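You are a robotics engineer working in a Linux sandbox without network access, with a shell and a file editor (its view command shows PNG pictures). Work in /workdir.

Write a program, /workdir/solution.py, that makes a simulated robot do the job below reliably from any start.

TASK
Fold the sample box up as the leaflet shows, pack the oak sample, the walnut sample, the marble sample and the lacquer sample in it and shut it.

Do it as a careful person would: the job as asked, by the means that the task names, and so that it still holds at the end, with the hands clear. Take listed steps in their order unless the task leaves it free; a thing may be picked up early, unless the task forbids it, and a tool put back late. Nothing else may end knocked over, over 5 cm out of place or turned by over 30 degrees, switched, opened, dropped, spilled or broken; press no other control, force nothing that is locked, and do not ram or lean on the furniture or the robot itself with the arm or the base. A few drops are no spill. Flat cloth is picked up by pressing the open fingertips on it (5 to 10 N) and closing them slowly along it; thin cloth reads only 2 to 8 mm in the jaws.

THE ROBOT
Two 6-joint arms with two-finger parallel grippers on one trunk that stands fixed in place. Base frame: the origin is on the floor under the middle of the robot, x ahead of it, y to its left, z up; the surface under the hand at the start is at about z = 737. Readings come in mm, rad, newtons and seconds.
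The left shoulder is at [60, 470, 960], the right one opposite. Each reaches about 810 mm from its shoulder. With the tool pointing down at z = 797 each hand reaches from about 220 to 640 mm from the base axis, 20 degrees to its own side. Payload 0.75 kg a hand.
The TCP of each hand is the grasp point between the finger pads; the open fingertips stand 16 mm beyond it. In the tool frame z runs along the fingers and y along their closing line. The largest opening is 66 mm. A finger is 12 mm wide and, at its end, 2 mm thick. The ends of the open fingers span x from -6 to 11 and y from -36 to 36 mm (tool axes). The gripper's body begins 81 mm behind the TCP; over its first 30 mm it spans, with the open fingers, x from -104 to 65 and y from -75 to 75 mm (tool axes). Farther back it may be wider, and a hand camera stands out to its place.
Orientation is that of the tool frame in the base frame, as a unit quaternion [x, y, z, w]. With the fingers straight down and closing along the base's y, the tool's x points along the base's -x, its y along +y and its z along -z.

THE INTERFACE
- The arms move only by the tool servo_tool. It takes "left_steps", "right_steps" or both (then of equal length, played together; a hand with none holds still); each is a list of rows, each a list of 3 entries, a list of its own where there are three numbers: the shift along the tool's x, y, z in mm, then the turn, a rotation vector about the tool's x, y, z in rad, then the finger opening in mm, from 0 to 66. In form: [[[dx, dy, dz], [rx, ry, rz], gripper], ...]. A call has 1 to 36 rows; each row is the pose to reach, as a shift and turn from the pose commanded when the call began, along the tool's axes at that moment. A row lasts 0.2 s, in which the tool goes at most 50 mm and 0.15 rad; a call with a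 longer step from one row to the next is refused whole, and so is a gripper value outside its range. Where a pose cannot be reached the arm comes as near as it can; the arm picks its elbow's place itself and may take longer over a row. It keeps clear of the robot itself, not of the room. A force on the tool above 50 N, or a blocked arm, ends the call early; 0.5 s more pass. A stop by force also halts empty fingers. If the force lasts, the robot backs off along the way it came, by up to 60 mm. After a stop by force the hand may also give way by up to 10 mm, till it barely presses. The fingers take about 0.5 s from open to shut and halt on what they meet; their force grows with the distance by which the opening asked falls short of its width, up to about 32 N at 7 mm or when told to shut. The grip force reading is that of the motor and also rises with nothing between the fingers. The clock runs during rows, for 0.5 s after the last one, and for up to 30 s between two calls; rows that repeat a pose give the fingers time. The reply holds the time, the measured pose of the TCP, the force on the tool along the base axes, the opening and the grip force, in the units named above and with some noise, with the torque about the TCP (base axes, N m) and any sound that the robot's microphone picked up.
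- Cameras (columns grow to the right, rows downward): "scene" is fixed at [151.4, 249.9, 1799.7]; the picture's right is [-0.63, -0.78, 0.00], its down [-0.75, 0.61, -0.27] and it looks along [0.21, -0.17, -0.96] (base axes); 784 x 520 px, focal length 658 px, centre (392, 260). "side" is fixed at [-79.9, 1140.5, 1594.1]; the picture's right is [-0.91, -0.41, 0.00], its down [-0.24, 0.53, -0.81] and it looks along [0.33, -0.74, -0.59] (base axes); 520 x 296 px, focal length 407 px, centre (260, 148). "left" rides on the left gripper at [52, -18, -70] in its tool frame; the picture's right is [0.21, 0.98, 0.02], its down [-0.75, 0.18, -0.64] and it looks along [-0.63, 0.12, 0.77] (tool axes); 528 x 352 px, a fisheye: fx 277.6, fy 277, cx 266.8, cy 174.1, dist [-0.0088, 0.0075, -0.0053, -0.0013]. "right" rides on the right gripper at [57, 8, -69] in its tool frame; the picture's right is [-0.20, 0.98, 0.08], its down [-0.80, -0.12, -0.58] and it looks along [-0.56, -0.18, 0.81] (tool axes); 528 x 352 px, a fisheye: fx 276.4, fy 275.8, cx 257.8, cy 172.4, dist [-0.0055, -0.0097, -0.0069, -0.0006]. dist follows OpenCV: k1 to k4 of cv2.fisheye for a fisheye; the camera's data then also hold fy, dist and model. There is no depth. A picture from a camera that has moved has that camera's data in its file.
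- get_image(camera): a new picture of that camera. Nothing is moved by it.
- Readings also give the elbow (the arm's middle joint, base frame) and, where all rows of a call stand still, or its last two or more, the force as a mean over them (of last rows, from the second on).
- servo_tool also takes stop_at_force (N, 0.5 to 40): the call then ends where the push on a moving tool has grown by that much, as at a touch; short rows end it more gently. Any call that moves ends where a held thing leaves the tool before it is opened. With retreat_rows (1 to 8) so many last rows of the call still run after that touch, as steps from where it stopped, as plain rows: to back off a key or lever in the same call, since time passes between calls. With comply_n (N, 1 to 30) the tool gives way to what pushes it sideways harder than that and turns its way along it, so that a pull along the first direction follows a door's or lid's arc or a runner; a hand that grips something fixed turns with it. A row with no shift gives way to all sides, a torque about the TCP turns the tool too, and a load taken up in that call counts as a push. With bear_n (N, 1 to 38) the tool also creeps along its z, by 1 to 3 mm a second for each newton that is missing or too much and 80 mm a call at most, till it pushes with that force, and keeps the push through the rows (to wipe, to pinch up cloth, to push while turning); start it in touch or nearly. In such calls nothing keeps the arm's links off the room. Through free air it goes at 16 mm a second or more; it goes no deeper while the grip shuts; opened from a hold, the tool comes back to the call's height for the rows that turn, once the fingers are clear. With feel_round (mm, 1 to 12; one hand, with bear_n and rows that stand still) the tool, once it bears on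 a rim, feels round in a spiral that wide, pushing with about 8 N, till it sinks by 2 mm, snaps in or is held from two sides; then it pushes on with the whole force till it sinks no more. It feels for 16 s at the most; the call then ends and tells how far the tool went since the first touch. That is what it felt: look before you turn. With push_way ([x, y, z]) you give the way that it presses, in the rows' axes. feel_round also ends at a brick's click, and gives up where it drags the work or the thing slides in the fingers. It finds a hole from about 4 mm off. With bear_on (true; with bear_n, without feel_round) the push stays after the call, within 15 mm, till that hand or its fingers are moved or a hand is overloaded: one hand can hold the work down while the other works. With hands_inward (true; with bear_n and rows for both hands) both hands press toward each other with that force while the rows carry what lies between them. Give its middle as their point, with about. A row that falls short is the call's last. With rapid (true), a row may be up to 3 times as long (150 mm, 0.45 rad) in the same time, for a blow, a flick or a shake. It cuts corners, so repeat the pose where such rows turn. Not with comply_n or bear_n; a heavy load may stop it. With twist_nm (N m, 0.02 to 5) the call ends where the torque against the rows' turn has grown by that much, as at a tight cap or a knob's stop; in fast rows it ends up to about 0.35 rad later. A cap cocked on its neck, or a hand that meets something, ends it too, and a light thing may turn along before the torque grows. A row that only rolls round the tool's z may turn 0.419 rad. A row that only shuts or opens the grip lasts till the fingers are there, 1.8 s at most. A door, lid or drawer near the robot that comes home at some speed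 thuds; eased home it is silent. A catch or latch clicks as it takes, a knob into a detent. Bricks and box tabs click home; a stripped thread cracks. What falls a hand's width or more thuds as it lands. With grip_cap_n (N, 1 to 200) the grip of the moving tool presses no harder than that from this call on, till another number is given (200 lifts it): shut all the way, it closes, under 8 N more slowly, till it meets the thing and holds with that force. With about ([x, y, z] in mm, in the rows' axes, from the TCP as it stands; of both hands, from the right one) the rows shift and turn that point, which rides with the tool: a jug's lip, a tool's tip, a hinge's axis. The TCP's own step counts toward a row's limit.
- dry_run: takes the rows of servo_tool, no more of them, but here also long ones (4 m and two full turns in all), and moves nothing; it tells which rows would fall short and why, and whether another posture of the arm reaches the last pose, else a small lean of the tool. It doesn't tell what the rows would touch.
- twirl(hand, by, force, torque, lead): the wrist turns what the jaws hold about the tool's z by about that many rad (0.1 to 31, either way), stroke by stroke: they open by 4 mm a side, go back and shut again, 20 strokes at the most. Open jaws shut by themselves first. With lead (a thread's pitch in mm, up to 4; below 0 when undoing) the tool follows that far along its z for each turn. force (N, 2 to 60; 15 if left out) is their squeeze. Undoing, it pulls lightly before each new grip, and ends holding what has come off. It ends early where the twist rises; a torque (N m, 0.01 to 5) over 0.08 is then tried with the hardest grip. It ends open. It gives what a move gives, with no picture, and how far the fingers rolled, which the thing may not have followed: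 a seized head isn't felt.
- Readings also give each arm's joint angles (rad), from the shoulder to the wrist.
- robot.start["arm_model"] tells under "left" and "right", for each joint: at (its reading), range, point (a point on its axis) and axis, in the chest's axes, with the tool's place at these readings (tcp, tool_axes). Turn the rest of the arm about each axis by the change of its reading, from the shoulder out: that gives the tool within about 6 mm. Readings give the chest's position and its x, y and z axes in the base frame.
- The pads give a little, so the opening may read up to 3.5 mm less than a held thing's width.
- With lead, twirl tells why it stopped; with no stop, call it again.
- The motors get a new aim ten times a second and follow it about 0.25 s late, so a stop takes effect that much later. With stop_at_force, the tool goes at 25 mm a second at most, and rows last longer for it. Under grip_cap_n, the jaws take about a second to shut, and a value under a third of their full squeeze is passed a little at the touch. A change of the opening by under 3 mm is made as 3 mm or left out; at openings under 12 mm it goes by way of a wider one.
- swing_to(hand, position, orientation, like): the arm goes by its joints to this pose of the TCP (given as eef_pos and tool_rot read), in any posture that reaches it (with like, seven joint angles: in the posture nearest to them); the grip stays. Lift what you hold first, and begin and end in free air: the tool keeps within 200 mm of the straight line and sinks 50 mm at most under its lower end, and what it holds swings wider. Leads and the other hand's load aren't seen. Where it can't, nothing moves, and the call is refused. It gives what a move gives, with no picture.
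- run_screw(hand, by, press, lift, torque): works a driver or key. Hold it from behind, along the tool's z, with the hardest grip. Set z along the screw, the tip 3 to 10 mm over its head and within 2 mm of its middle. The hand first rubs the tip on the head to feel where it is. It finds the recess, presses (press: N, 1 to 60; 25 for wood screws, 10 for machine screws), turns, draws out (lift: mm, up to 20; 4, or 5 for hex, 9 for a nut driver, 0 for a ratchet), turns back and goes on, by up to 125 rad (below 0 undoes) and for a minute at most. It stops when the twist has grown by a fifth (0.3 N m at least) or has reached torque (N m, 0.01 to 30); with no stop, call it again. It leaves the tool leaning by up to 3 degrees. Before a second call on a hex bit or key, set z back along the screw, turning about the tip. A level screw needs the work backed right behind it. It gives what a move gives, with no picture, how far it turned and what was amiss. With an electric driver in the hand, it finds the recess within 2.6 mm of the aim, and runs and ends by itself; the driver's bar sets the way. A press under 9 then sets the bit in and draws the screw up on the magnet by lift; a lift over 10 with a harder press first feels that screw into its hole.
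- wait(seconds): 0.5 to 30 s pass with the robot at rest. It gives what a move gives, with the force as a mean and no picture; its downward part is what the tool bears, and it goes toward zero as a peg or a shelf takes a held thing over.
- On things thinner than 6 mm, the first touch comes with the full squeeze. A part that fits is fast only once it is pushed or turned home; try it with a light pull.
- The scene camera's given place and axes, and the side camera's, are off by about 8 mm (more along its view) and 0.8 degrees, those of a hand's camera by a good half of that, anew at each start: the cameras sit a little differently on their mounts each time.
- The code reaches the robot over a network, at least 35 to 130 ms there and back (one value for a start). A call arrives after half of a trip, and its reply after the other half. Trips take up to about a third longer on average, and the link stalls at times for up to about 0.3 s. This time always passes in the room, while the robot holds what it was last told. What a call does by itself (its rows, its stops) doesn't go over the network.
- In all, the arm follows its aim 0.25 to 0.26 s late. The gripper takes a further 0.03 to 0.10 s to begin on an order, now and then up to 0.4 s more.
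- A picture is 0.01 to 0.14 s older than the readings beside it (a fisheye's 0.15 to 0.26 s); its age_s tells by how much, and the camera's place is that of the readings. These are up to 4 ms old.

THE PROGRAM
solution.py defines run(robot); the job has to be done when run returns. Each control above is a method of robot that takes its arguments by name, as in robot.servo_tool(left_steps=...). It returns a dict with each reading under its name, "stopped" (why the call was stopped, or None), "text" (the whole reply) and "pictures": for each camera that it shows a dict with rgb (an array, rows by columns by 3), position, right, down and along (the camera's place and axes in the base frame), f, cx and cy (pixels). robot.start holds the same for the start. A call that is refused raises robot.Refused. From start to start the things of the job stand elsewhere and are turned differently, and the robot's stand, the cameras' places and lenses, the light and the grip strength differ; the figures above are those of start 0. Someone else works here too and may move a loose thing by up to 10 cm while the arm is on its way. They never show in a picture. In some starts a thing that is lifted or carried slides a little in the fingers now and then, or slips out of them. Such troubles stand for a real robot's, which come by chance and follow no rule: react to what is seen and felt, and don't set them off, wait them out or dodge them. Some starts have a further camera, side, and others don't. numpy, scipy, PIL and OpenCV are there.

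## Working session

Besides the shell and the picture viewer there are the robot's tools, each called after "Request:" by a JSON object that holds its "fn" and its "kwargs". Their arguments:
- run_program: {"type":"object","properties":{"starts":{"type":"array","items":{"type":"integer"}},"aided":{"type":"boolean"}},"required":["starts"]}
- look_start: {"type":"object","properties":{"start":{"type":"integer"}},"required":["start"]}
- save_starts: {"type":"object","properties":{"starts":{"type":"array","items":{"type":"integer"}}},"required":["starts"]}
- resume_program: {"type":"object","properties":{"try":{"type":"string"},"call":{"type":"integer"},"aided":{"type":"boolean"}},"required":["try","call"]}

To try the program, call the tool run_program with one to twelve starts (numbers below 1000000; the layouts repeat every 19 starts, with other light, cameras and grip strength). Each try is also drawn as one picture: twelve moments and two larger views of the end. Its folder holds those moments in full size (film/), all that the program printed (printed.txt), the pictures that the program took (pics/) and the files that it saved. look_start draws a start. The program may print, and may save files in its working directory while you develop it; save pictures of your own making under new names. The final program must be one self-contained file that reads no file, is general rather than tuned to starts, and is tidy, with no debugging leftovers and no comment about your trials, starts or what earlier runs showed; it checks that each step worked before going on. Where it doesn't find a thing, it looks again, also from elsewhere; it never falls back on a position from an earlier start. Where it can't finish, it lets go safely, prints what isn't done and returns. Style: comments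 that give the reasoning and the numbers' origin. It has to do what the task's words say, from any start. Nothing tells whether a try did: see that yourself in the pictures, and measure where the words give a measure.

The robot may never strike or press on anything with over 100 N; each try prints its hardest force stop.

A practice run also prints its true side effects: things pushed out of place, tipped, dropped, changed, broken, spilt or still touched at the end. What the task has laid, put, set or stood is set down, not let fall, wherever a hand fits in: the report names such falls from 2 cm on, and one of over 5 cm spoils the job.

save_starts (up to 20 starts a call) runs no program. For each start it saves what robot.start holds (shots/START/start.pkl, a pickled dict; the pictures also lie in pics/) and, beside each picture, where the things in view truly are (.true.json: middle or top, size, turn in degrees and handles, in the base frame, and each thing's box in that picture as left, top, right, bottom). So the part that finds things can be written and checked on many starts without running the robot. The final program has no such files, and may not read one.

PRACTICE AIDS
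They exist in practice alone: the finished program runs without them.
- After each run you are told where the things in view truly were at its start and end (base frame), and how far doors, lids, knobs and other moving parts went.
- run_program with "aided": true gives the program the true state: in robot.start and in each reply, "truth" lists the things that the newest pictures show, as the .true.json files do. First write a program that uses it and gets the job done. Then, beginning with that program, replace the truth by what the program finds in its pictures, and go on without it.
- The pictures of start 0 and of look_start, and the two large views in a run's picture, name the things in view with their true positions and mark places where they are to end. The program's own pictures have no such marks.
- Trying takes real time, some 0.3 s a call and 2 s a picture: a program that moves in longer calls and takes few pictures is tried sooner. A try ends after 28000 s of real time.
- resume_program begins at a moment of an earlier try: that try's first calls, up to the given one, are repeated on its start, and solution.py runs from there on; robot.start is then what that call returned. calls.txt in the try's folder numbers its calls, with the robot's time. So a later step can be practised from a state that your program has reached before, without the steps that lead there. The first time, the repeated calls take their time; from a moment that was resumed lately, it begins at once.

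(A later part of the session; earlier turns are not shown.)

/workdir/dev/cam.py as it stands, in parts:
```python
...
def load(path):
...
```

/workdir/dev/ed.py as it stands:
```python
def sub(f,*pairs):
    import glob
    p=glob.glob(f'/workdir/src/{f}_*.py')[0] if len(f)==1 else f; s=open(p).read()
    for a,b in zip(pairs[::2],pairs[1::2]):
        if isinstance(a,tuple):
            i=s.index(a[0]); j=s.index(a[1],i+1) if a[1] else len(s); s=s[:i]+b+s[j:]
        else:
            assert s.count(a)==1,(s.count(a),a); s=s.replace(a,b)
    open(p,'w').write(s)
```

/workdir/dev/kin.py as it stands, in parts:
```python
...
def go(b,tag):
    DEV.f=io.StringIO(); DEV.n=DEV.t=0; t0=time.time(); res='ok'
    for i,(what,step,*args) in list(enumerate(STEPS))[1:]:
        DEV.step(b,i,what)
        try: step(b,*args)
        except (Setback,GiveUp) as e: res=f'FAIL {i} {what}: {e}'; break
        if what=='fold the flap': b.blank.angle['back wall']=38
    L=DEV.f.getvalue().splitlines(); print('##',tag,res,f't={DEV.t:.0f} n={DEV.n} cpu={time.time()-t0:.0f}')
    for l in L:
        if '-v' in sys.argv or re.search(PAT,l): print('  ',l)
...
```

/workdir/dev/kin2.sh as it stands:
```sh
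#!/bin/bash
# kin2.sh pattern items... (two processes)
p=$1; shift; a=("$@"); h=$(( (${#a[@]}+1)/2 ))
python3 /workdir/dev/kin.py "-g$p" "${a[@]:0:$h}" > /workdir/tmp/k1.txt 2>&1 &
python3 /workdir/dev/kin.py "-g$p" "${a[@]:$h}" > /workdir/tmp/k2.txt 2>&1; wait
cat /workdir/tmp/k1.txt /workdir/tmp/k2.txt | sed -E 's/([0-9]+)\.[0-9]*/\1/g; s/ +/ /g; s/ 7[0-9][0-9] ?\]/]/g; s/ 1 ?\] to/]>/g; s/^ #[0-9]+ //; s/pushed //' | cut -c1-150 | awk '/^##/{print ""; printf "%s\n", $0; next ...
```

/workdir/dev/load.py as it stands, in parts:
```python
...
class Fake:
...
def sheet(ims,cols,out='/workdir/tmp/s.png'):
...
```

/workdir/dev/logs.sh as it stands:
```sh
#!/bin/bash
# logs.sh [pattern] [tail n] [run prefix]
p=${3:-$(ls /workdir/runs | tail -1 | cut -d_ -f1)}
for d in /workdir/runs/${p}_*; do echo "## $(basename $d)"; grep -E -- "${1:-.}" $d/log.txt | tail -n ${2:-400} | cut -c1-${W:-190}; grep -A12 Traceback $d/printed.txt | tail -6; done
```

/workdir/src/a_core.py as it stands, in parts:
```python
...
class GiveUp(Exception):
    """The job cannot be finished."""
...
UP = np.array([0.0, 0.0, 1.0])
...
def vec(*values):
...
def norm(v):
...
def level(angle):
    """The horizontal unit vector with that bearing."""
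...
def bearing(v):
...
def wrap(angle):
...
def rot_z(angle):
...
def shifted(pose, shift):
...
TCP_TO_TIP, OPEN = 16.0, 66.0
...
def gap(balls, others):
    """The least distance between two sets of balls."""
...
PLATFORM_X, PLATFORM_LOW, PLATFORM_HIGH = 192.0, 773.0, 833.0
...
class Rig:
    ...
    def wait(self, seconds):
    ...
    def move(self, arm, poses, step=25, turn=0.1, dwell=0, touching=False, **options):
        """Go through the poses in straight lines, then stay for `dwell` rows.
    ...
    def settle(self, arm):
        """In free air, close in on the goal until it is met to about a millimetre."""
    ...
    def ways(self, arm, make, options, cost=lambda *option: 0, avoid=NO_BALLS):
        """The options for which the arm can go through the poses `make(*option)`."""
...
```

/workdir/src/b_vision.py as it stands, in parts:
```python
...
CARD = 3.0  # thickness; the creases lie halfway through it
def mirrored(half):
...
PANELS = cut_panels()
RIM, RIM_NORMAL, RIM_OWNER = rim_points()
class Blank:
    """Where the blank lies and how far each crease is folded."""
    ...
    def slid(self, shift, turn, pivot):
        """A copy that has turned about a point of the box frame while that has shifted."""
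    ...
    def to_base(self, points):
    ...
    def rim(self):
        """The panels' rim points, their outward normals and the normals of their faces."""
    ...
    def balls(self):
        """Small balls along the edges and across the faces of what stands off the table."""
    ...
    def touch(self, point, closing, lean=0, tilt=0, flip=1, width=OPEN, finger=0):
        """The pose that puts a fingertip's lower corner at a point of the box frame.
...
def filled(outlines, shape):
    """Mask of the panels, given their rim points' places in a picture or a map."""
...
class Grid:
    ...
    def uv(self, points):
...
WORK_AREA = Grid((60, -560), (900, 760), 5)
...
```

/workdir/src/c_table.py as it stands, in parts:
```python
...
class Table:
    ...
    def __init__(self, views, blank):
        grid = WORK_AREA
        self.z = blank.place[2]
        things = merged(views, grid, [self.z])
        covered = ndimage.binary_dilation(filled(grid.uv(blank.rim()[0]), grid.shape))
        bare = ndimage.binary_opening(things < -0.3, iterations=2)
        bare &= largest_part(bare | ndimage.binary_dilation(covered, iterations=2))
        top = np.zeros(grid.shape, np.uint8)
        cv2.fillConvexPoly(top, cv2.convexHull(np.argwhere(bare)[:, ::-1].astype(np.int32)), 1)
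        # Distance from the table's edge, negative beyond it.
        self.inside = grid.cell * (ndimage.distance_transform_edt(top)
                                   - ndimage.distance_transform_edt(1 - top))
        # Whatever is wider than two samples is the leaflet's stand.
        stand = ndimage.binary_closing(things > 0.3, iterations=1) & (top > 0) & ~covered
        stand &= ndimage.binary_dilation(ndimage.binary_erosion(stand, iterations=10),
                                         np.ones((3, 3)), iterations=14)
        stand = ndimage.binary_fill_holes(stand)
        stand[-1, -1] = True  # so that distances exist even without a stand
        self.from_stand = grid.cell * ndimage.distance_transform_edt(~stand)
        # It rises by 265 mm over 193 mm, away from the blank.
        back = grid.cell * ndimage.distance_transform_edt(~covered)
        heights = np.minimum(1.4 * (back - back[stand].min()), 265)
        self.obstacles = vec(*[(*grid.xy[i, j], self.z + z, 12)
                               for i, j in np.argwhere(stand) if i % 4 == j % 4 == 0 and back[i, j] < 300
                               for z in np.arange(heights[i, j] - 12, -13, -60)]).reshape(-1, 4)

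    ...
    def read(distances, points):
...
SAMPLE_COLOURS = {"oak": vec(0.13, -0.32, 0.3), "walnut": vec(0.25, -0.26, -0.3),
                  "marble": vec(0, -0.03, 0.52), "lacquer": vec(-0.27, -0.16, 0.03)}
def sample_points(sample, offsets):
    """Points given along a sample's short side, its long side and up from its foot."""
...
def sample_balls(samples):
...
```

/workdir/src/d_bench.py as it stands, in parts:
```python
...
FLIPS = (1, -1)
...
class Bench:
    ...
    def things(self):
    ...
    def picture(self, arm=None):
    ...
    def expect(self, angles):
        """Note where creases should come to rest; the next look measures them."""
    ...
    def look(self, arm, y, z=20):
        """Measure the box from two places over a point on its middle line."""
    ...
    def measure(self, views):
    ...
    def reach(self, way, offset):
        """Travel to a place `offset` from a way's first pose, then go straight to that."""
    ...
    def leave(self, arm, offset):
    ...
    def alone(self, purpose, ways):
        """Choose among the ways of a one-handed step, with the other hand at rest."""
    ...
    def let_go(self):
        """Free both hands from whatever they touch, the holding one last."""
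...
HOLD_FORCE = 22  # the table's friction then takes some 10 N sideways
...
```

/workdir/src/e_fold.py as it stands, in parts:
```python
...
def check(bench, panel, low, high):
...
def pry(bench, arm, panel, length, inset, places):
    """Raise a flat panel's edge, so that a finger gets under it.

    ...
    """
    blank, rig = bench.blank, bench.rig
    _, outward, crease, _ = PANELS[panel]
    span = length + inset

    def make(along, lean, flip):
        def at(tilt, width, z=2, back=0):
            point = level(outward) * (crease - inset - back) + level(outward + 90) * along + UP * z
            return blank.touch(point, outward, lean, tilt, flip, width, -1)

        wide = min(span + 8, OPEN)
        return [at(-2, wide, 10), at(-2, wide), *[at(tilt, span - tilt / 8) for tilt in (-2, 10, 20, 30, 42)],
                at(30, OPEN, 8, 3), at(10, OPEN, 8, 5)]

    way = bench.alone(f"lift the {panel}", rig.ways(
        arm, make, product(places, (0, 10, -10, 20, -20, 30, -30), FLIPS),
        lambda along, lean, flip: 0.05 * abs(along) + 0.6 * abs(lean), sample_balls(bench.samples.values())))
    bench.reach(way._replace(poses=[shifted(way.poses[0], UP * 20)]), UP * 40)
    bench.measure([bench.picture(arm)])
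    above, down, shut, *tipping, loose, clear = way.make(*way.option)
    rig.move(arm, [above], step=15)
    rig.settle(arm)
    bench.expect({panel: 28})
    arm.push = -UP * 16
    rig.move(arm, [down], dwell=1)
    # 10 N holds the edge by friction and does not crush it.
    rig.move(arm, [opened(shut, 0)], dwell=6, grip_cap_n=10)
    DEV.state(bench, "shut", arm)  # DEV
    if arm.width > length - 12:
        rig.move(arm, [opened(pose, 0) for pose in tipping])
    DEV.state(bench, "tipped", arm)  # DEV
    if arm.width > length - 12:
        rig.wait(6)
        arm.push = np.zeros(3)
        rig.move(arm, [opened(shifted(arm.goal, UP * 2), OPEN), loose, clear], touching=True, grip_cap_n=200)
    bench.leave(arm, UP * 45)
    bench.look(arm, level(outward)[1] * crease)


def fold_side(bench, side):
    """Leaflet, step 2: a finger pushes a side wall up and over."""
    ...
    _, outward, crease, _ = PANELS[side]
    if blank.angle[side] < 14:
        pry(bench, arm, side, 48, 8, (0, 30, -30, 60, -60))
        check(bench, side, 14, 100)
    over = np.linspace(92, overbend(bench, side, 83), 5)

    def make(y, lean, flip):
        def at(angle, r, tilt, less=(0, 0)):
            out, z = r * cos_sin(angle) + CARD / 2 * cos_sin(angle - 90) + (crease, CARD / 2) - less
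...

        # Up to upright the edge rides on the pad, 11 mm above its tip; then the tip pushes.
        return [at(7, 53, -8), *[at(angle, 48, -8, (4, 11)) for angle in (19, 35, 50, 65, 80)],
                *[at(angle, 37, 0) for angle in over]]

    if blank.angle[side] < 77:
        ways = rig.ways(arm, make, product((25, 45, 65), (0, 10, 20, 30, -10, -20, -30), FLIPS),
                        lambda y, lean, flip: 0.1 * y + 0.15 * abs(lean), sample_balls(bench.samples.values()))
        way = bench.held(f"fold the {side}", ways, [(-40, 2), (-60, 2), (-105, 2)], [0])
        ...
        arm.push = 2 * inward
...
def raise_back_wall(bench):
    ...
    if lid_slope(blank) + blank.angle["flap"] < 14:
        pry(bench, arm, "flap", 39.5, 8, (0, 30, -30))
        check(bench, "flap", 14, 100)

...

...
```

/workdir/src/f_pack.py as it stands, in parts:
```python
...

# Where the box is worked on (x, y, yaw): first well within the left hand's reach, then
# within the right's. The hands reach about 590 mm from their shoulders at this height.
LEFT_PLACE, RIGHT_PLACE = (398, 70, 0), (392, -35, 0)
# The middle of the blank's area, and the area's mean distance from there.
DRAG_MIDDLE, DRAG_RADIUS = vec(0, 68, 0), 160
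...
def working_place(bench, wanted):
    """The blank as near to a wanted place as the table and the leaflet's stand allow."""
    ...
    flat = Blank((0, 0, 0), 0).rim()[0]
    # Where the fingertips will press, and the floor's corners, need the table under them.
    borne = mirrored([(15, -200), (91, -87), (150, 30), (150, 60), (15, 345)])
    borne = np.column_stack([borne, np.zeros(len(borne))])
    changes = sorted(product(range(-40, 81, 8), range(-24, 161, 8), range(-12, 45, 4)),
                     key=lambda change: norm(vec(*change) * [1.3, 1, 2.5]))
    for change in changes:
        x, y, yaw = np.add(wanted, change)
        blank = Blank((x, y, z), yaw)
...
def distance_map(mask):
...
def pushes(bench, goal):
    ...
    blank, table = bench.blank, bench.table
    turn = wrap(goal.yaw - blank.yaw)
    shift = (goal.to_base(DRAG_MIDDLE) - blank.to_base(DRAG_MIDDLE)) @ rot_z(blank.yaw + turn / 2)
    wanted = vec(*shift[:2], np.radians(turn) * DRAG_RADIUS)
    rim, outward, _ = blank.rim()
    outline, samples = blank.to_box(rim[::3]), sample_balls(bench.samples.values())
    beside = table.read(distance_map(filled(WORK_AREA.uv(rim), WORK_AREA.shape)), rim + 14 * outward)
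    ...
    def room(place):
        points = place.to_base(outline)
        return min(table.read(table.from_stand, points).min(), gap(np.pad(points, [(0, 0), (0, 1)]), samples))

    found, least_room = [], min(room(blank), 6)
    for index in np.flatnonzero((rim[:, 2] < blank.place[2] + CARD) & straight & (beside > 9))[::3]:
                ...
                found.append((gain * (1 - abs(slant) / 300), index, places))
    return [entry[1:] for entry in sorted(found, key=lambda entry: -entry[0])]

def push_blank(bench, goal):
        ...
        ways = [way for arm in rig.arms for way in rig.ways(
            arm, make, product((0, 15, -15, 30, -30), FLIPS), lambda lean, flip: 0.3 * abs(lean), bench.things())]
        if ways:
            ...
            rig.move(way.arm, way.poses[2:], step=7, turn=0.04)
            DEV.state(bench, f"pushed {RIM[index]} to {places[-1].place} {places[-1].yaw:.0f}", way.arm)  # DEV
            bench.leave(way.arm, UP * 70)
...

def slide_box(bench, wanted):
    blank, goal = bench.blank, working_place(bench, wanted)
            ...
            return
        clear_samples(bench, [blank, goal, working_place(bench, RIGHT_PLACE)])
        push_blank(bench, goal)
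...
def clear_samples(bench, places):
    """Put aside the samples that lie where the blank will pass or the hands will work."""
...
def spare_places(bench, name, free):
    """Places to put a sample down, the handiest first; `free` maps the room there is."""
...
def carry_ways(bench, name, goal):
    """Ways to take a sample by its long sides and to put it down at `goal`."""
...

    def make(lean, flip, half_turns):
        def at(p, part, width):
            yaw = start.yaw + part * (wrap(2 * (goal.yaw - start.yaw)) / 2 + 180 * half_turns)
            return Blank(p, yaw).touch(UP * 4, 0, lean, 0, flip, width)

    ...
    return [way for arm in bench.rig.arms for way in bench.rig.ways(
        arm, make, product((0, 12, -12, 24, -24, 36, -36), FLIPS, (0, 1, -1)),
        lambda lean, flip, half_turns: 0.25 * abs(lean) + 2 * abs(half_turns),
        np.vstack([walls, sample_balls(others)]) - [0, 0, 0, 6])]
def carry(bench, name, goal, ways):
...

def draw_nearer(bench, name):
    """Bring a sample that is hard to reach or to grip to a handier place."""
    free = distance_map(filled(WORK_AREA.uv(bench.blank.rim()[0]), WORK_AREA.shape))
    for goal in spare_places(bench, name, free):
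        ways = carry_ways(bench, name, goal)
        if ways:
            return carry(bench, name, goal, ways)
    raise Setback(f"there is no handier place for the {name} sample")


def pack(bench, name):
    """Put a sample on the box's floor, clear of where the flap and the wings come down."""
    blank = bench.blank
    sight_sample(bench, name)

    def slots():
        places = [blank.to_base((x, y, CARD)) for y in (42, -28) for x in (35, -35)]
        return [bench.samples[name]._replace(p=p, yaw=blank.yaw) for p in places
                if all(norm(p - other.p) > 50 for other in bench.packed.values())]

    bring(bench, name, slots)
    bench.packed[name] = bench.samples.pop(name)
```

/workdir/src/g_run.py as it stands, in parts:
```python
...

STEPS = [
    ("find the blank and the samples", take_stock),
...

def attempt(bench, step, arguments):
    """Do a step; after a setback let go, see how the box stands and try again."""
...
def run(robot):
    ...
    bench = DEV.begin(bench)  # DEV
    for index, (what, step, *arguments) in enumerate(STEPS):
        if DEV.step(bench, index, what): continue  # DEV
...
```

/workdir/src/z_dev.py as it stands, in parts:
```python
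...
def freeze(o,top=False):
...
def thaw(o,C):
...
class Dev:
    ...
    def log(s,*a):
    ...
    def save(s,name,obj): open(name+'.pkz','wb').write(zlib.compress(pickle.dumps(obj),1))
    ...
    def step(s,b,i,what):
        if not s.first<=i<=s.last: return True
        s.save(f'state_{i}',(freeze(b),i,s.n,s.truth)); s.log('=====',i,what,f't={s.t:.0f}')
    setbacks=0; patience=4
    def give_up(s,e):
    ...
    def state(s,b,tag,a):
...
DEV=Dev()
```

Request:
{"fn": "run_program", "kwargs": {"starts": [4,14], "aided": true}}

```text
start 4: the program ran to its end; ended at 251 s after 109 calls; force stops 0; side effects: none; picture: runs/055_start4/film.png
truly, at the start (base frame, mm): sample box middle [411.0, 119.0, 733.0], turned 6.0 degrees; oak sample middle [558.0, -128.0, 740.0], turned 19.0 degrees; sample box inside top [411.0, 120.0, 734.0], turned 6.0 degrees; walnut sample middle [422.0, -217.0, 740.0], turned -43.0 degrees; marble sample middle [517.0, -280.0, 740.0], turned -156.0 degrees; lacquer sample middle [331.0, -157.0, 740.0], turned 121.0 degrees; sample box left front ear middle [309.0, -6.0, 733.0], turned to -0.0 degrees (shut 90.0, open 0.0); sample box left side middle [296.0, 105.0, 733.0], turned to 0.0 degrees (shut 90.0, open 0.0); sample box front wall middle [424.0, 8.0, 733.0], turned to -0.0 degrees (shut 90.0, open 0.0); sample box wall top middle [427.0, -19.0, 733.0], turned to -0.0 degrees (shut 90.0, open 0.0); sample box inner wall middle [430.0, -45.0, 733.0], turned to 0.0 degrees (shut 90.0, open 0.0); sample box left back ear middle [284.0, 215.0, 733.0], turned to 0.0 degrees (shut 90.0, open 0.0); sample box back wall middle [399.0, 229.0, 733.0], turned to -0.0 degrees (shut 90.0, open 0.0);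 sample box right front ear middle [539.0, 20.0, 733.0], turned to -0.0 degrees (shut 90.0, open 0.0); sample box right side middle [526.0, 132.0, 733.0], turned to 0.0 degrees (shut 90.0, open 0.0); sample box left lid wing middle [281.0, 325.0, 733.0], turned to 0.0 degrees (shut 90.0, open 0.0)
truly, at the end (base frame, mm): sample box middle [411.0, 119.0, 733.0], turned 6.0 degrees; oak sample middle [558.0, -128.0, 740.0], turned 19.0 degrees; sample box inside top [411.0, 120.0, 734.0], turned 6.0 degrees; walnut sample middle [297.0, -292.0, 740.0], turned -52.0 degrees; marble sample middle [517.0, -280.0, 740.0], turned -156.0 degrees; lacquer sample middle [329.0, -390.0, 740.0], turned 107.0 degrees; sample box left lid wing middle [281.0, 325.0, 733.0], turned to 0.0 degrees (shut 90.0, open 0.0); sample box lid flap middle [375.0, 434.0, 733.0], turned to 0.0 degrees (shut 90.0, open 0.0); sample box lid middle [387.0, 333.0, 733.0], turned to 0.0 degrees (shut 90.0, open 0.0); sample box left back ear middle [284.0, 215.0, 733.0], turned to 0.0 degrees (shut 90.0, open 0.0); sample box back wall middle [399.0, 229.0, 733.0], turned to -0.0 degrees (shut 90.0, open 0.0); sample box right lid wing middle [491.0, 348.0, 733.0], turned to 0.0 degrees (shut 90.0, open 0.0); sample box right back ear middle [513.0, 241.0, 733.0], turned to 0.0 degrees (shut 90.0, open 0.0); sample box left side middle [296.0, 105.0, 733.0], turned to 0.0 degrees (shut 90.0, open 0.0); sample box right side middle [526.0, 132.0, 733.0], turned to 0.0 degrees (shut 90.0, open 0.0); sample box inner wall middle [430.0, -45.0, 733.0], turned to 0.0 degrees (shut 90.0, open 0.0)
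truly, parts that move: sample box left front ear turns from 90 (shut) to 0 (open) degrees: -0 at the start, -0 to -0 on the way, -0 at the end; sample box left side turns from 90 (shut) to 0 (open) degrees: 0 at the start, 0 to 0 on the way, 0 at the end; sample box front wall turns from 90 (shut) to 0 (open) degrees: -0 at the start, -0 to -0 on the way, -0 at the end; sample box wall top turns from 90 (shut) to 0 (open) degrees: -0 at the start, -0 to -0 on the way, -0 at the end; sample box inner wall turns from 90 (shut) to 0 (open) degrees: 0 at the start, 0 to 0 on the way, 0 at the end; sample box left back ear turns from 90 (shut) to 0 (open) degrees: 0 at the start, 0 to 0 on the way, 0 at the end; sample box back wall turns from 90 (shut) to 0 (open) degrees: -0 at the start, -0 to -0 on the way, -0 at the end; sample box right front ear turns from 90 (shut) to 0 (open) degrees: -0 at the start, -0 to -0 on the way, -0 at the end
Could not slide the blank within reach: there is no handier place for the oak sample.

start 14: the program ran to its end; ended at 469 s after 227 calls; force stops 0; side effects: none; picture: runs/055_start14/film.png
truly, at the start (base frame, mm): sample box middle [399.0, 244.0, 738.0], turned 7.0 degrees; oak sample middle [419.0, -22.0, 746.0], turned 65.0 degrees; sample box inside top [399.0, 246.0, 740.0], turned 7.0 degrees; walnut sample middle [294.0, -173.0, 746.0], turned -64.0 degrees; marble sample middle [284.0, -68.0, 746.0], turned 9.0 degrees; lacquer sample middle [429.0, -147.0, 746.0], turned 75.0 degrees; sample box front wall middle [413.0, 134.0, 738.0], turned to -0.0 degrees (shut 90.0, open 0.0); sample box wall top middle [417.0, 107.0, 738.0], turned to -0.0 degrees (shut 90.0, open 0.0); sample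 box left front ear middle [299.0, 118.0, 738.0], turned to -0.0 degrees (shut 90.0, open 0.0); sample box inner wall middle [420.0, 80.0, 738.0], turned to 0.0 degrees (shut 90.0, open 0.0); sample box left side middle [285.0, 229.0, 738.0], turned to 0.0 degrees (shut 90.0, open 0.0); sample box right front ear middle [528.0, 147.0, 738.0], turned to -0.0 degrees (shut 90.0, open 0.0); sample box right side middle [514.0, 259.0, 738.0], turned to 0.0 degrees (shut 90.0, open 0.0); sample box back wall middle [385.0, 354.0, 738.0], turned to -0.0 degrees (shut 90.0, open 0.0); sample box left back ear middle [271.0, 339.0, 738.0], turned to 0.0 degrees (shut 90.0, open 0.0); sample box right back ear middle [500.0, 368.0, 738.0], turned to 0.0 degrees (shut 90.0, open 0.0)
truly, at the end (base frame, mm): sample box middle [375.0, 79.0, 738.0], turned 2.0 degrees; oak sample middle [599.0, -308.0, 746.0], turned 108.0 degrees; sample box inside top [375.0, 81.0, 740.0], turned 2.0 degrees; walnut sample middle [267.0, -280.0, 746.0], turned -47.0 degrees; marble sample middle [485.0, -310.0, 746.0], turned -69.0 degrees; lacquer sample middle [548.0, -227.0, 746.0], turned 116.0 degrees; sample box lid flap middle [363.0, 396.0, 738.0], turned to -0.2 degrees (shut 90.0, open 0.0); sample box left lid wing middle [261.0, 294.0, 738.0], turned to 0.0 degrees (shut 90.0, open 0.0); sample box lid middle [367.0, 295.0, 738.0], turned to 0.0 degrees (shut 90.0, open 0.0); sample box left back ear middle [255.0, 185.0, 738.0], turned to 0.1 degrees (shut 90.0, open 0.0); sample box right lid wing middle [472.0, 303.0, 738.0], turned to 0.0 degrees (shut 90.0, open 0.0); sample box back wall middle [371.0, 190.0, 738.0], turned to -0.0 degrees (shut 90.0, open 0.0); sample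 box right back ear middle [467.0, 193.0, 762.0], turned to -0.4 degrees (shut 90.0, open 0.0); sample box left side middle [260.0, 75.0, 738.0], turned to 0.1 degrees (shut 90.0, open 0.0); sample box inner wall middle [382.0, -86.0, 738.0], turned to 0.0 degrees (shut 90.0, open 0.0); sample box wall top middle [381.0, -59.0, 738.0], turned to -0.0 degrees (shut 90.0, open 0.0)
truly, parts that move: sample box front wall turns from 90 (shut) to 0 (open) degrees: -0 at the start, -0 to -0 on the way, 0 at the end; sample box wall top turns from 90 (shut) to 0 (open) degrees: -0 at the start, -0 to -0 on the way, -0 at the end; sample box left front ear turns from 90 (shut) to 0 (open) degrees: -0 at the start, -0 to 0.1 on the way, 0.1 at the end; sample box inner wall turns from 90 (shut) to 0 (open) degrees: 0 at the start, 0 to 0 on the way, 0 at the end; sample box left side turns from 90 (shut) to 0 (open) degrees: 0 at the start, 0 to 0.1 on the way, 0.1 at the end; sample box right front ear turns from 90 (shut) to 0 (open) degrees: -0 at the start, -0.4 to -0 on the way, -0.4 at the end; sample box right side turns from 90 (shut) to 0 (open) degrees: 0 at the start, 0 to 134.4 on the way, 79.8 at the end; sample box back wall turns from 90 (shut) to 0 (open) degrees: -0 at the start, -0 to -0 on the way, -0 at the end
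Could not fold the left side: no hand reaches to lift the left side.
```

```bash
cd /workdir && dev/logs.sh "." 60 | grep -v -E "sample|gripped|put "
```

```text
## 055_start14
#107 plan push the blank left (0, 1) 48 48
#112   pushed [ 12.15517241 336.5          1.5       ] to [407.23507475  70.06675009 735.73360665] 2 lag 1,18,-1 push 0,-2,-6 w66.0 err 5.4,152.1,-1.3,2.8 
#117   look 267 311  [411.  70.] 3 err -2.4,-1.4,-1.0,-0.9 
#118 plan push the blank right (-15, -1) 31 31
#125   pushed [  87.5 -160.1    1.5] to [399.2888724   70.57235142 736.03683393] -0 lag 1,-1,-2 push -2,-0,-6 w66.0 err 11.4,-5.2,-1.0,3.1 
#130   look 293 295  [396.  73.] -1 err -0.7,-2.3,-0.7,-0.4 
#130 ===== 2 calibrate the hands t=241
#146 survey 2519 2657 err 0.1,-0.0,-0.7,-0.2
#146 ===== 3 fold the right side t=288
#146 plan lift the right side left (60, 0, 1) 24 24
#152   look 75 75  [398.  74.] -1 err 1.2,-0.7,-0.8,-0.2 
#155   shut lag -1,2,0 push 0,0,-16 w47.8 err 6.2,-0.6,-0.8,-1.2 
#156   tipped lag -7,5,-11 push 0,0,-16 w0.0 err 4.2,-1.6,-0.8,-1.2 
#161   look 262 262  [395.  75.] 0 err 1.3,-0.9,-0.6,-0.2 
#161 SETBACK the right side stands at 0 degrees
#166   look 268 268  [395.  75.] 0 err 1.3,-0.9,-0.7,-0.4 
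#166 plan lift the right side left (60, 0, 1) 25 25
#169   look 71 72  [395.  81.] 0 err 1.3,4.7,-0.7,-0.4 
#173   shut lag -0,0,-0 push 0,0,-16 w57.5 err 0.3,4.7,-0.7,-0.4 RS=2
#174   tipped lag -6,3,-5 push 0,0,-16 w21.0 err 2.3,4.7,-0.7,-0.4 RS=14
#179   look 259 261  [393.  76.] 0 err 0.4,-0.0,-0.8,-0.1 RS=14
#179 SETBACK the right side stands at 14 degrees
#184   look 260 263  [394.  76.] 0 err 0.5,-0.0,-0.8,-0.2 RS=14
#184 plan lift the right side left (60, 0, 1) 25 25
#187   look 69 72  [393.  83.] 0 err 0.2,6.6,-0.9,0.0 RS=14
#190   shut lag -2,2,0 push 0,0,-16 w57.0 err 0.2,6.6,-0.9,0.0 RS=15
#191   tipped lag -1,3,-2 push 0,0,-16 w43.2 err 9.2,6.6,-0.9,-1.0 RS=58
#198   look 254 255  [379.  77.] 0 err 0.7,-0.4,-0.9,0.3 RS=31
#198 held fold the right side (25, 20, 1) 42 ((-40, 2), 0, 40, 1, 66.0) 35 31 False
#206   look 197 200  [379.  77.] 0 err 1.3,-0.4,-0.9,0.3 RS=31
#212   over lag 0,2,-0 push -6,-4,-2 w60.8 err 4.3,-3.4,-0.9,-1.7 RS=134
#219   look 183 188  [376.  80.] 2 err 1.0,-0.4,-1.3,0.1 RS=80
#219 ===== 4 fold the left side t=446
#220 SETBACK no hand reaches to lift the left side
#226   look 256 259  [376.  79.] 2 err 0.7,-0.2,-1.1,0.0 RS=80
#226 SETBACK no hand reaches to lift the left side
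## 055_start4
#38 survey 1879 1955 err -1.0,1.1,2.9,0.8
#39 ===== 1 slide the blank within reach t=84
#39 goal [398.   70.  733.9] 0
#81   look 244 295  [412. 120.] 6 err 1.2,0.5,3.3,0.5 
#81 goal [398.   70.  734.3] 0
#89   look 284 292  [410. 120.] 7 err -0.5,1.1,3.4,0.7 
#89 goal [398.   70.  734.4] 0
#97   look 285 294  [410. 120.] 7 err -0.6,0.9,3.4,0.7 
#97 goal [398.   70.  734.4] 0
#105   look 285 292  [410. 120.] 7 err -0.4,1.1,3.6,0.7 
#105 goal [398.   70.  734.6] 0
```

```bash
cd /workdir
cat > tmp/e1.py <<'EOF'
exec(open('/workdir/dev/ed.py').read())
sub('e', ('    blank, rig = bench.blank, bench.rig\n    _, outward, crease, _ = PANELS[panel]\n    span', 'def fold_side'), '''    blank, rig = bench.blank, bench.rig
    _, outward, crease, _ = PANELS[panel]
    span = length + inset

    def make(along, lean, flip):
        def at(tilt, width, z=2):
            point = level(outward) * (crease - inset) + level(outward + 90) * along + UP * z
            return blank.touch(point, outward, lean, tilt, flip, min(width, OPEN), -1)

        # The jaws close by a set amount only, or they would run on when the inner tip slides.
        return [at(-4, span + 8, 10), at(-4, span + 8),
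                *[at(tilt, span - less) for tilt, less in ((-4, 4), (12, 4), (27, 7), (42, 10))],
                at(30, span - 2), at(15, span + 8), at(0, span + 8, 6)]

    way = bench.alone(f"lift the {panel}", rig.ways(
        arm, make, product(places, (0, 10, -10, 20, -20, 30, -30), FLIPS),
        lambda along, lean, flip: 0.05 * abs(along) + 0.6 * abs(lean), sample_balls(bench.samples.values())))
    bench.reach(way._replace(poses=[shifted(way.poses[0], UP * 20)]), UP * 40)
    bench.measure([bench.picture(arm)])
    above, down, *poses = way.make(*way.option)
    rig.move(arm, [above], step=15)
    rig.settle(arm)
    bench.expect({panel: 28})
    arm.push = -UP * HOLD_FORCE
    rig.move(arm, [down], dwell=1)
    # 12 N holds the edge by friction and does not crush it.
    rig.move(arm, poses[:1], dwell=4, grip_cap_n=12)
    DEV.state(bench, "shut", arm)  # DEV
    rig.move(arm, poses[1:4], turn=0.13)
    DEV.state(bench, "tipped", arm)  # DEV
    rig.wait(5)
    DEV.state(bench, "held", arm)  # DEV
    arm.push = -UP * 8
    rig.move(arm, poses[4:], grip_cap_n=200)
    bench.leave(arm, UP * 45)
    bench.look(arm, level(outward)[1] * crease)


''',
'''    if blank.angle[side] < 14:
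        pry(bench, arm, side, 48, 8, (0, 30, -30, 60, -60))
        check(bench, side, 14, 100)
''','''    if blank.angle[side] < 16:
        pry(bench, arm, side, 48, 11, (0, 30, -30, 60, -60))
        check(bench, side, 16, 100)
''',
'def make(y, lean, flip):\n        def at(angle, r, tilt','def make(y, lean, first_tilt, flip):\n        def at(angle, r, tilt',
'''[at(7, 53, -8), *[at(angle, 48, -8, (4, 11))''','''[at(7, 53, first_tilt), *[at(angle, 48, first_tilt, (4, 11))''',
'''(0, 10, 20, 30, -10, -20, -30), FLIPS),
                        lambda y, lean, flip: 0.1 * y + 0.15 * abs(lean), sample_balls''','''(0, 10, 20, 30, -10, -20, -30), (-8, 0), FLIPS),
                        lambda y, lean, tilt, flip: 0.1 * y + 0.15 * abs(lean) + tilt, sample_balls''',
'"flap", 39.5, 8,','"flap", 39.5, 11,')
sub('f', ('# Where the box is worked on','# The middle of the blank'), '''# Where the box is worked on: first well within the left hand's reach, then within the
# right's (about 590 mm from a shoulder at this height). `borne` are the points of the box
# frame that need the table under them there: the floor's corners and where fingers press.
Place = namedtuple("Place", "x y yaw borne")
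LEFT_PLACE = Place(406, 70, 0, mirrored([(91, -87), (150, 30), (150, 60), (15, 250)]))
RIGHT_PLACE = Place(392, -35, 0, mirrored([(15, -200), (91, -87), (91, 87), (15, 345)]))
''',
('    # Where the fingertips will press','    changes = sorted'),'    borne = np.pad(wanted.borne, [(0, 0), (0, 1)])\n',
'range(-40, 81, 8)','range(-16, 81, 8)','np.add(wanted, change)','np.add(wanted[:3], change)',
'[1.3, 1, 2.5]','[1.3 if change[0] > 0 else 3, 1, 2.5]',
('def slide_box','        clear_samples(bench, [blank'),'''def slide_box(bench, wanted, leeway):
    """Bring the box to a working place, unless it is within `leeway` mm of it."""
    blank, goal = bench.blank, working_place(bench, wanted)
    for _ in range(8):
        if max(norm(goal.place - blank.place), 3 * abs(wrap(goal.yaw - blank.yaw))) < leeway:
            return
        DEV.log("goal", goal.place, goal.yaw)  # DEV
        leeway = 10
''',
'''    def make(lean, flip, half_turns):''','''    def make(lean, tilt, flip, half_turns):''',
'touch(UP * 4, 0, lean, 0, flip, width)','touch(UP * (4 + abs(tilt) / 3), 0, lean, tilt, flip, width)',
'''FLIPS, (0, 1, -1)),
        lambda lean, flip, half_turns: 0.25 * abs(lean) + 2''','''(0, 12, -12), FLIPS, (0, 1, -1)),
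        lambda lean, tilt, flip, half_turns: 0.25 * abs(lean) + 1.5 * abs(tilt) + 2''')
sub('g', ('STEPS = [','def run'), '''# What to do, where the box has to be for it, and how.
STEPS = [
    ("find the blank and the samples", None, take_stock),
    ("calibrate the hands", LEFT_PLACE, refine_calibration),
    *[(f"fold the {side}", LEFT_PLACE, fold_side, side) for side in ("left side", "right side")],
    *[(f"fold the {ear}", LEFT_PLACE, fold_ear, ear) for ear in ("right back ear", "left back ear")],
    *[(f"fold the {ear}", RIGHT_PLACE, fold_ear, ear) for ear in ("right front ear", "left front ear")],
    ("fold and lock the front wall", RIGHT_PLACE, fold_front),
    ("raise the back wall", RIGHT_PLACE, raise_back_wall),
    ("fold the right wing", RIGHT_PLACE, fold_in_jaws, "right wing", (116, 262), 85, 76),
    ("fold the left wing", RIGHT_PLACE, fold_in_jaws, "left wing", (-116, 262), 85, 76),
    ("fold the flap", RIGHT_PLACE, fold_in_jaws, "flap", (0, 318), 68, 55, 25),
    *[(f"pack the {name} sample", None, pack, name) for name in SAMPLE_COLOURS],
    ("shut the box", None, shut_lid),
]


def attempt(bench, place, step, *arguments):
    """Do a step; after a setback let go, see how the box stands and try again."""
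    for tries_left in range(5, -1, -1):
        try:
            if tries_left < 5:
                bench.let_go()
                if bench.table:
                    bench.look(*bench.last_look)
            if place:
                slide_box(bench, place, 25 if tries_left > 3 else 10)
            return step(bench, *arguments)
        except Setback as setback:
            DEV.log("SETBACK", setback)  # DEV
            if DEV.give_up(setback): raise GiveUp(setback)  # DEV
            if not tries_left:
                raise GiveUp(setback) from None


''','(what, step, *arguments) in','(what, *how) in','attempt(bench, step, arguments)','attempt(bench, *how)')
sub('/workdir/dev/kin.py','(what,step,*args)','(what,place,step,*args)','try: step(b,*args)','try: place and slide_box(b,place,25); step(b,*args)')
sub('z','''        if not s.first<=i<=s.last: return True
        s.save(f'state_{i}',(freeze(b),i,s.n,s.truth)); s.log('=====',i,what,f't={s.t:.0f}')''','''        if not s.first<=i<=s.last+1: return True
        s.save(f'state_{i}',(freeze(b),i,s.n,s.truth)); s.log('=====',i,what,f't={s.t:.0f}'); return i>s.last''')
sub('f','f"pushed {RIM[index]} to {places[-1].place} {places[-1].yaw:.0f}"','f"pushed {RIM[index][:2].round()} to {places[-1].place[:2].round()} {places[-1].yaw:.0f}"')
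EOF
python3 tmp/e1.py; python3 dev/mk.py "DEV.cheat=True"; dev/kin2.sh "pushed|tight" 1 5 10 12 14 16 runs/055_start4/state_1.pkz
python3 - <<'EOF'
exec(open('/workdir/dev/load.py').read())
for n in range(19):
    T=Fake(n).T; o=[]
    for k,t in T.items():
        if k.endswith(' sample'):
            d=min((vec(60,470*s)-t['centre'][:2] for s in(1,-1)),key=norm)
            if norm(d)>575: o.append((round(norm(d)),round(wrap(2*(bearing(d)-t['yaw']))/2)))
    print(n,o,end='; ')
EOF
```

```text
2055 lines

## 1 ok t=1061 n=310 cpu=10
[-133 127] to [412 74] 1 | [ 61 336] to [391 -33] 4 | [-74 323] to [394 -35] 0 | 
## 5 FAIL 1 calibrate the hands: the blank does not get to its place t=252 n=98 cpu=3
[131 131] to [277 58] 16 | tight travel left [-6, -7, -8, -7, -9] | [ 12 336] to [289 4] -5 | [-78 310] to [297 8] -17 | [122 174] to [300 43] -3 | [ 108 -144] to [334 76] 13 | tight travel left [3, 2, 1, 2, 0] | [-56 336] to [355 29] 2 | [-120 170] to [374 36] -7 | [ 103 -144] to [403 60] 5 | 
## 10 FAIL 14 pack the walnut sample: no hand can carry the walnut sample t=975 n=296 cpu=10
tight travel left [-10, -11, -13, -11, -13] | [ 17 336] to [346 31] 5 | [ 44 -191] to [368 60] 16 | [-56 336] to [381 36] 10 | [-140 -5] to [409 49] 12 | [ 32 336] to [414 -2] 9 | 
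## 12 FAIL 1 calibrate the hands: the blank does not get to its place t=274 n=106 cpu=5
[ 138 -110] to [233 187] 20 | [105 283] to [216 78] -15 | tight travel left [-6, -7, -8, -7, -9] | [-96 287] to [229 34] -28 | [122 174] to [241 83] -8 | [-56 336] to [244 47] -16 | tight travel left [4, 3, 2, 3, 1] | [-118 278] to [255 20] -23 | [120 170] to [261 66] -4 | [-61 336] to [267 37] -10 | 
## 14 ok t=1076 n=317 cpu=11
[ 22 336] to [400 70] -1 | [-12 336] to [403 -35] 2 | [ 88 -155] to [395 -34] -1 | 
## 16 FAIL 15 pack the marble sample: no hand can carry the marble sample t=1067 n=325 cpu=12
[100 285] to [384 79] -10 | [ -87 -169] to [409 70] -1 | [ -7 336] to [411 -35] 1 | [92 96] to [395 -35] 2 | 
## runs/055_start4/state_1pkz ok t=1041 n=303 cpu=10
[ 51 336] to [406 69] 1 | [ -2 336] to [409 -35] 2 | [ 92 101] to [396 -39] 2 | 
0 [(612, -12)]; 1 [(595, -42)]; 2 []; 3 [(589, -42)]; 4 [(604, 15)]; 5 [(698, -18), (612, -62), (648, -68), (588, -39)]; 6 [(625, -44)]; 7 []; 8 []; 9 [(632, 20)]; 10 [(653, -38), (663, -75)]; 11 []; 12 [(643, 6), (578, 39), (611, -7)]; 13 [(626, 54)]; 14 []; 15 [(644, 57)]; 16 [(665, -17)]; 17 [(620, -68)]; 18 []; 
```

```bash
cd /workdir && cat > dev/maps.py <<'EOF'
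exec(open('/workdir/dev/load.py').read())
out=[]
for a in sys.argv[1:]:
    if a.isdigit(): tb,b,F=pickle.load(open('/workdir/tmp/tables.pkl','rb'))[int(a)]
    else: B=thaw(pickle.loads(zlib.decompress(open(a,'rb').read()))[0],{}); tb,b,F=B.table,B.blank,list(B.samples.values())
    g=WORK_AREA; im=np.dstack([(tb.inside>0)*120+(g.xy[...,0]<192)*80,(tb.from_stand==0)*255,filled(g.uv(b.rim()[0]),g.shape)*255]).astype(np.uint8)
    for f in F: cv2.fillConvexPoly(im,np.round(g.uv(sample_points(f,vec([-1,-1,0],[1,-1,0],[1,1,0],[-1,1,0])*f.size/2))).astype(np.int32),(255,255,255))
    out.append(im[::-1,::-1])
sheet(out,min(4,len(out)))
EOF
python3 dev/maps.py 5 10 12 16
```

```text
(no output)
```

View /workdir/tmp/s.png

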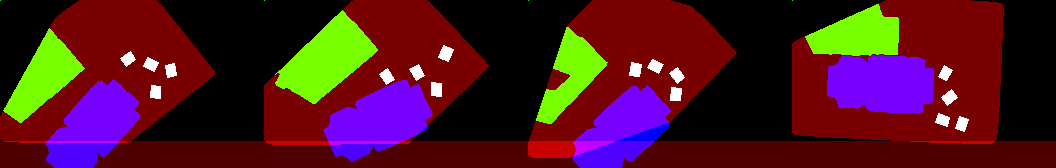

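```bash
cd /workdir && cat > tmp/e1.py <<'EOF'
exec(open('/workdir/dev/ed.py').read())
sub('f', ('    turn = wrap(goal.yaw - blank.yaw)\n    shift =','    rim, outward, _ = blank.rim()\n    outline'),'',
('    found, least_room = [], min','    return [entry[1:]'),'''    def astray(place):
        # The edge toward the robot is the hardest to get at, so x counts most.
        off = (goal.to_base(DRAG_MIDDLE) - place.to_base(DRAG_MIDDLE)) * [2.5, 1, 0]
        return np.hypot(norm(off), np.radians(wrap(goal.yaw - place.yaw)) * DRAG_RADIUS)

    def finger_room(place, index):
        tip = place.to_base(RIM[index] + 8 * RIM_NORMAL[index])
        return min(table.read(table.inside, tip) - 8, tip[0] - PLATFORM_X - 30)

    found, least_room = [], min(room(blank), 6)
    for index in np.flatnonzero((rim[:, 2] < blank.place[2] + CARD) & straight & (beside > 9))[::3]:
        for slant in (0, 18, -18, 35, -35):  # within what the pad's friction holds
            force = -rot_z(slant) @ RIM_NORMAL[index]
            motion = force + np.cross(RIM[index] - DRAG_MIDDLE, force) * UP / DRAG_RADIUS
            places, step = [blank], motion / norm(motion) * np.clip(astray(blank) / 12, 3, 15)
            while len(places) < 16 and finger_room(blank, index) > 0:
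                place = places[-1].slid(step * [1, 1, 0], np.degrees(step[2] / DRAG_RADIUS), DRAG_MIDDLE)
                if astray(place) > astray(places[-1]) or finger_room(place, index) < 0 or room(place) < least_room:
                    break
                places.append(place)
            gain = astray(blank) - astray(places[-1])
            if gain > 2:
                found.append((gain * (1 - abs(slant) / 300), index, places))
''',
'product((0, 15, -15, 30, -30), FLIPS), lambda lean, flip: 0.3 * abs(lean), bench.things())]','product((0, 15, -15, 30, -30, 42, -42), FLIPS), lambda lean, flip: 0.3 * abs(lean),\n            bench.things() - [0, 0, 0, 8])]',
('def draw_nearer','def pack'),'''def draw_nearer(bench, name):
    """Move a sample to a handier place or, if no hand can grip it, turn it.

    A hand reaches far only if it leans, which it can do along the sample's length. So
    the sample's near corner is pushed round till its end points at the shoulder.
    """
    rig, sample = bench.rig, bench.samples[name]
    free = distance_map(filled(WORK_AREA.uv(bench.blank.rim()[0]), WORK_AREA.shape))
    for goal in spare_places(bench, name, free):
        ways = carry_ways(bench, name, goal)
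        if ways:
            return carry(bench, name, goal, ways)
    arm = min(rig.arms, key=lambda arm: norm(arm.shoulder - sample.p))
    corner = np.sign((arm.shoulder - sample.p) @ rot_z(sample.yaw))

    def make(lean, flip):
        return [Blank(sample.p, sample.yaw).touch(corner * (17, y, z), 90, lean, 0, flip, 0)
                for y, z in ((48, 30), (48, 5), (0, 5))]

    others = sample_balls([other for other in bench.samples.values() if other is not sample])
    way = bench.alone(f"turn the {name} sample", rig.ways(
        arm, make, product((0, 20, -20, 35, -35, 50, -50), FLIPS), lambda lean, flip: 0.2 * abs(lean),
        np.vstack([bench.blank.balls(), others - [0, 0, 0, 8]])))
    bench.reach(way, UP * 30)
    rig.move(arm, way.poses[1:], step=6, touching=True)
    bench.samples[name] = sample._replace(yaw=sample.yaw - 55 * corner[0] * corner[1])
    return bench.leave(arm, UP * 60)


''')
EOF
python3 tmp/e1.py; python3 dev/mk.py "DEV.cheat=True"; dev/kin2.sh "pushed|tight|turn" 1 5 10 12 14 16
```

```text
2077 lines

## 1 ok t=1048 n=303 cpu=11
[-133 127] to [409 73] 2 | [ 41 336] to [392 -36] -8 | [ 73 328] to [389 -36] -2 | 
## 5 FAIL 15 pack the marble sample: no hand can carry the marble sample t=1130 n=358 cpu=11
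[131 131] to [298 106] 21 | [ 61 336] to [301 32] -21 | [-127 202] to [328 1] -31 | [120 170] to [347 48] -12 | [ 113 -144] to [392 77] 6 | [-109 282] to [406 60] 3 | [-100 285] to [425 16] 13 | 
## 10 FAIL 14 pack the walnut sample: no hand can carry the walnut sample t=960 n=287 cpu=10
[ 61 336] to [327 27] -8 | [ 113 -144] to [383 76] 18 | [-56 336] to [401 48] 9 | [ 12 336] to [406 -2] 7 | 
## 12 FAIL 6 fold the right front ear: no hand reaches to fold the right front ear t=577 n=177 cpu=7
[ -88 -155] to [357 308] 78 | [138 97] to [381 88] 53 | [118 278] to [420 -5] 15 | [-80 306] to [425 2] 3 | [ 113 -144] to [431 61] 18 | [-120 170] to [425 92] 6 | [-118 278] to [443 58] 15 | [ -7 -188] to [449 68] 18 | 
## 14 ok t=1048 n=308 cpu=11
[ 22 336] to [400 68] -1 | [ 2 336] to [396 -38] -2 | 
## 16 FAIL 15 pack the marble sample: no hand can carry the marble sample t=1005 n=309 cpu=12
[100 285] to [394 95] -9 | [-117 138] to [400 68] -2 | [ 12 336] to [390 -38] -5 | [127 255] to [388 -34] -2 | 
```

```bash
cd /workdir && cat > tmp/e1.py <<'EOF'
exec(open('/workdir/dev/ed.py').read())
sub('f','[(91, -87), (150, 30), (150, 60), (15, 250)]','[(40, -60), (95, 0), (95, 60), (10, 200)]',
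'[(15, -200), (91, -87), (91, 87), (15, 345)]','[(10, -140), (60, -60), (60, 87), (10, 300)]',
"the floor's corners and where fingers press","where fingers press and where samples lie")
sub('c','np.argwhere(bare)[:, ::-1]','np.argwhere(bare | covered)[:, ::-1]')
EOF
python3 tmp/e1.py; python3 tmp/t3.py >/dev/null; python3 dev/mk.py "DEV.cheat=True"; dev/kin2.sh "pushed|tight|turn|held fold the (right )?front" 5 10 12 16
```

```text
2077 lines

## 5 FAIL 15 pack the marble sample: no hand can carry the marble sample t=1124 n=358 cpu=12
[131 131] to [298 106] 21 | [ 61 336] to [301 32] -21 | [-127 202] to [328 1] -31 | [120 170] to [347 48] -12 | [ 113 -144] to [392 77] 6 | [-109 282] to [406 60] 3 | [ 46 336] to [399 -14] 10 | held fold the right front ear (8, -1) 44 ((110, 2), 0, 15, 1, 66) 18 28 False | held fold the front wall (0, -1) 32 ((40, 2), 30, 28, 1, 24) 14 24 False | 
## 10 FAIL 14 pack the walnut sample: no hand can carry the walnut sample t=963 n=287 cpu=10
[ 61 336] to [327 27] -8 | [ 113 -144] to [383 76] 18 | [-56 336] to [401 48] 9 | [ 56 336] to [394 -34] -1 | held fold the right front ear (0, -1) 48 ((110, 2), 0, 15, 1, 66) 18 28 False | held fold the front wall (0, -1) 35 ((40, 2), 30, 28, 1, 24) 14 24 False | 
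## 12 ok t=1199 n=355 cpu=11
[ -88 -155] to [357 308] 78 | [140 15] to [346 143] 42 | [ 96 287] to [372 19] -2 | [-122 174] to [386 32] -12 | [120 170] to [389 53] -4 | [ 103 -144] to [408 67] 4 | [-127 265] to [409 70] 1 | [-105 283] to [424 26] 18 | held fold the right front ear (22, -1) 29 ((110, 2), 0, 15, 1, 66) 18 28 False | held fold the front wall (-20, -1) 32 ((40, 2), 30, 15, 1, 24) 18 24 False | 
## 16 FAIL 15 pack the marble sample: no hand can carry the marble sample t=1005 n=309 cpu=12
[100 285] to [394 95] -9 | [-117 138] to [400 68] -2 | [ 12 336] to [390 -38] -5 | [127 255] to [388 -34] -2 | held fold the right front ear (0, -1) 48 ((110, 2), 0, 15, 1, 66) 18 28 False | held fold the front wall (0, -1) 35 ((40, 2), 30, 28, 1, 24) 14 24 False | 
```

```bash
cd /workdir && cat > tmp/e1.py <<'EOF'
exec(open('/workdir/dev/ed.py').read())
sub('f','''gap(np.pad(points, [(0, 0), (0, 1)]), samples))''','''gap(np.pad(points, [(0, 0), (0, 1)]), samples),
                   table.read(table.inside, place.to_base(DRAG_MIDDLE)) - 70)''','for _ in range(8):\n        if max(norm','for _ in range(10):\n        if max(norm')
sub('/workdir/dev/kin.py',"res=f'FAIL {i} {what}: {e}'; break","res=f'FAIL {i} {what}: {e}'; open(f'/workdir/tmp/fail_{tag[-2:]}.pkz','wb').write(zlib.compress(pickle.dumps([freeze(b)]))); break")
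EOF
python3 tmp/e1.py; dev/kin2.sh "plan (carry|turn)" 5 10 16 | sed 's/plan carry the//g; s/sample //g'; python3 - <<'EOF'
exec(open('/workdir/dev/load.py').read())
for n in (5,10,16):
    b=thaw(pickle.loads(zlib.decompress(open(f'tmp/fail_{n}.pkz','rb').read()))[0],{})
    print(n,{k:(v.p[:2].round(),round(v.yaw)) for k,v in b.samples.items()},b.blank.angle['back wall'])
EOF
```

```text
## 5 FAIL 15 pack the marble sample: no hand can carry the marble t=1124 n=358 cpu=12
 walnut right (24, 0, 1, 0) 40 40 |  lacquer left (24, 0, 1, 0) 23 23 |  oak right (36, -12, 1, 0) 12 12 |  marble left (24, 0, -1, -1) 16 16 |  lacquer left (0, 0, -1, 0) 21 21 |  marble left (0, 0, -1, 0) 32 32 |  oak right (-24, 0, -1, 0) 7 7 |  walnut right (0, 0, -1, 0) 9 9 |  marble left (0, 0, -1, 0) 28 28 |  marble left (0, 0, -1, 0) 28 28 |  marble left (0, 0, -1, 0) 28 28 | 
## 10 FAIL 14 pack the walnut sample: no hand can carry the walnut t=963 n=287 cpu=10
 marble right (0, 0, 1, 0) 47 47 |  lacquer right (24, 0, 1, 0) 8 8 |  walnut left (0, 0, 1, 0) 33 33 |  oak right (24, 12, 1, 1) 18 18 |  walnut left (0, 0, -1, 0) 42 42 |  walnut left (0, 0, -1, 0) 42 42 |  walnut left (0, 0, -1, 0) 42 42 | 
## 16 FAIL 15 pack the marble sample: no hand can carry the marble t=1005 n=309 cpu=12
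 walnut right (-12, 0, -1, -1) 25 25 |  oak right (-24, 0, -1, -1) 34 34 |  lacquer left (36, 0, -1, 1) 24 24 |  marble left (0, 0, 1, 0) 29 29 |  oak right (-12, 0, -1, 0) 7 7 |  walnut right (0, 0, -1, 0) 7 7 |  marble left (0, 0, -1, 0) 48 48 |  marble left (0, 0, -1, 0) 48 48 |  marble left (0, 0, -1, 0) 48 48 | 
5 {'marble': (array([340., 470.]), 270), 'lacquer': (array([610., 290.]), 252)} 38
10 {'walnut': (array([310., 500.]), -83), 'marble': (array([ 550., -230.]), -64), 'lacquer': (array([ 570., -320.]), -74)} 38
16 {'marble': (array([370., 620.]), -64), 'lacquer': (array([300., 560.]), -69)} 38
```

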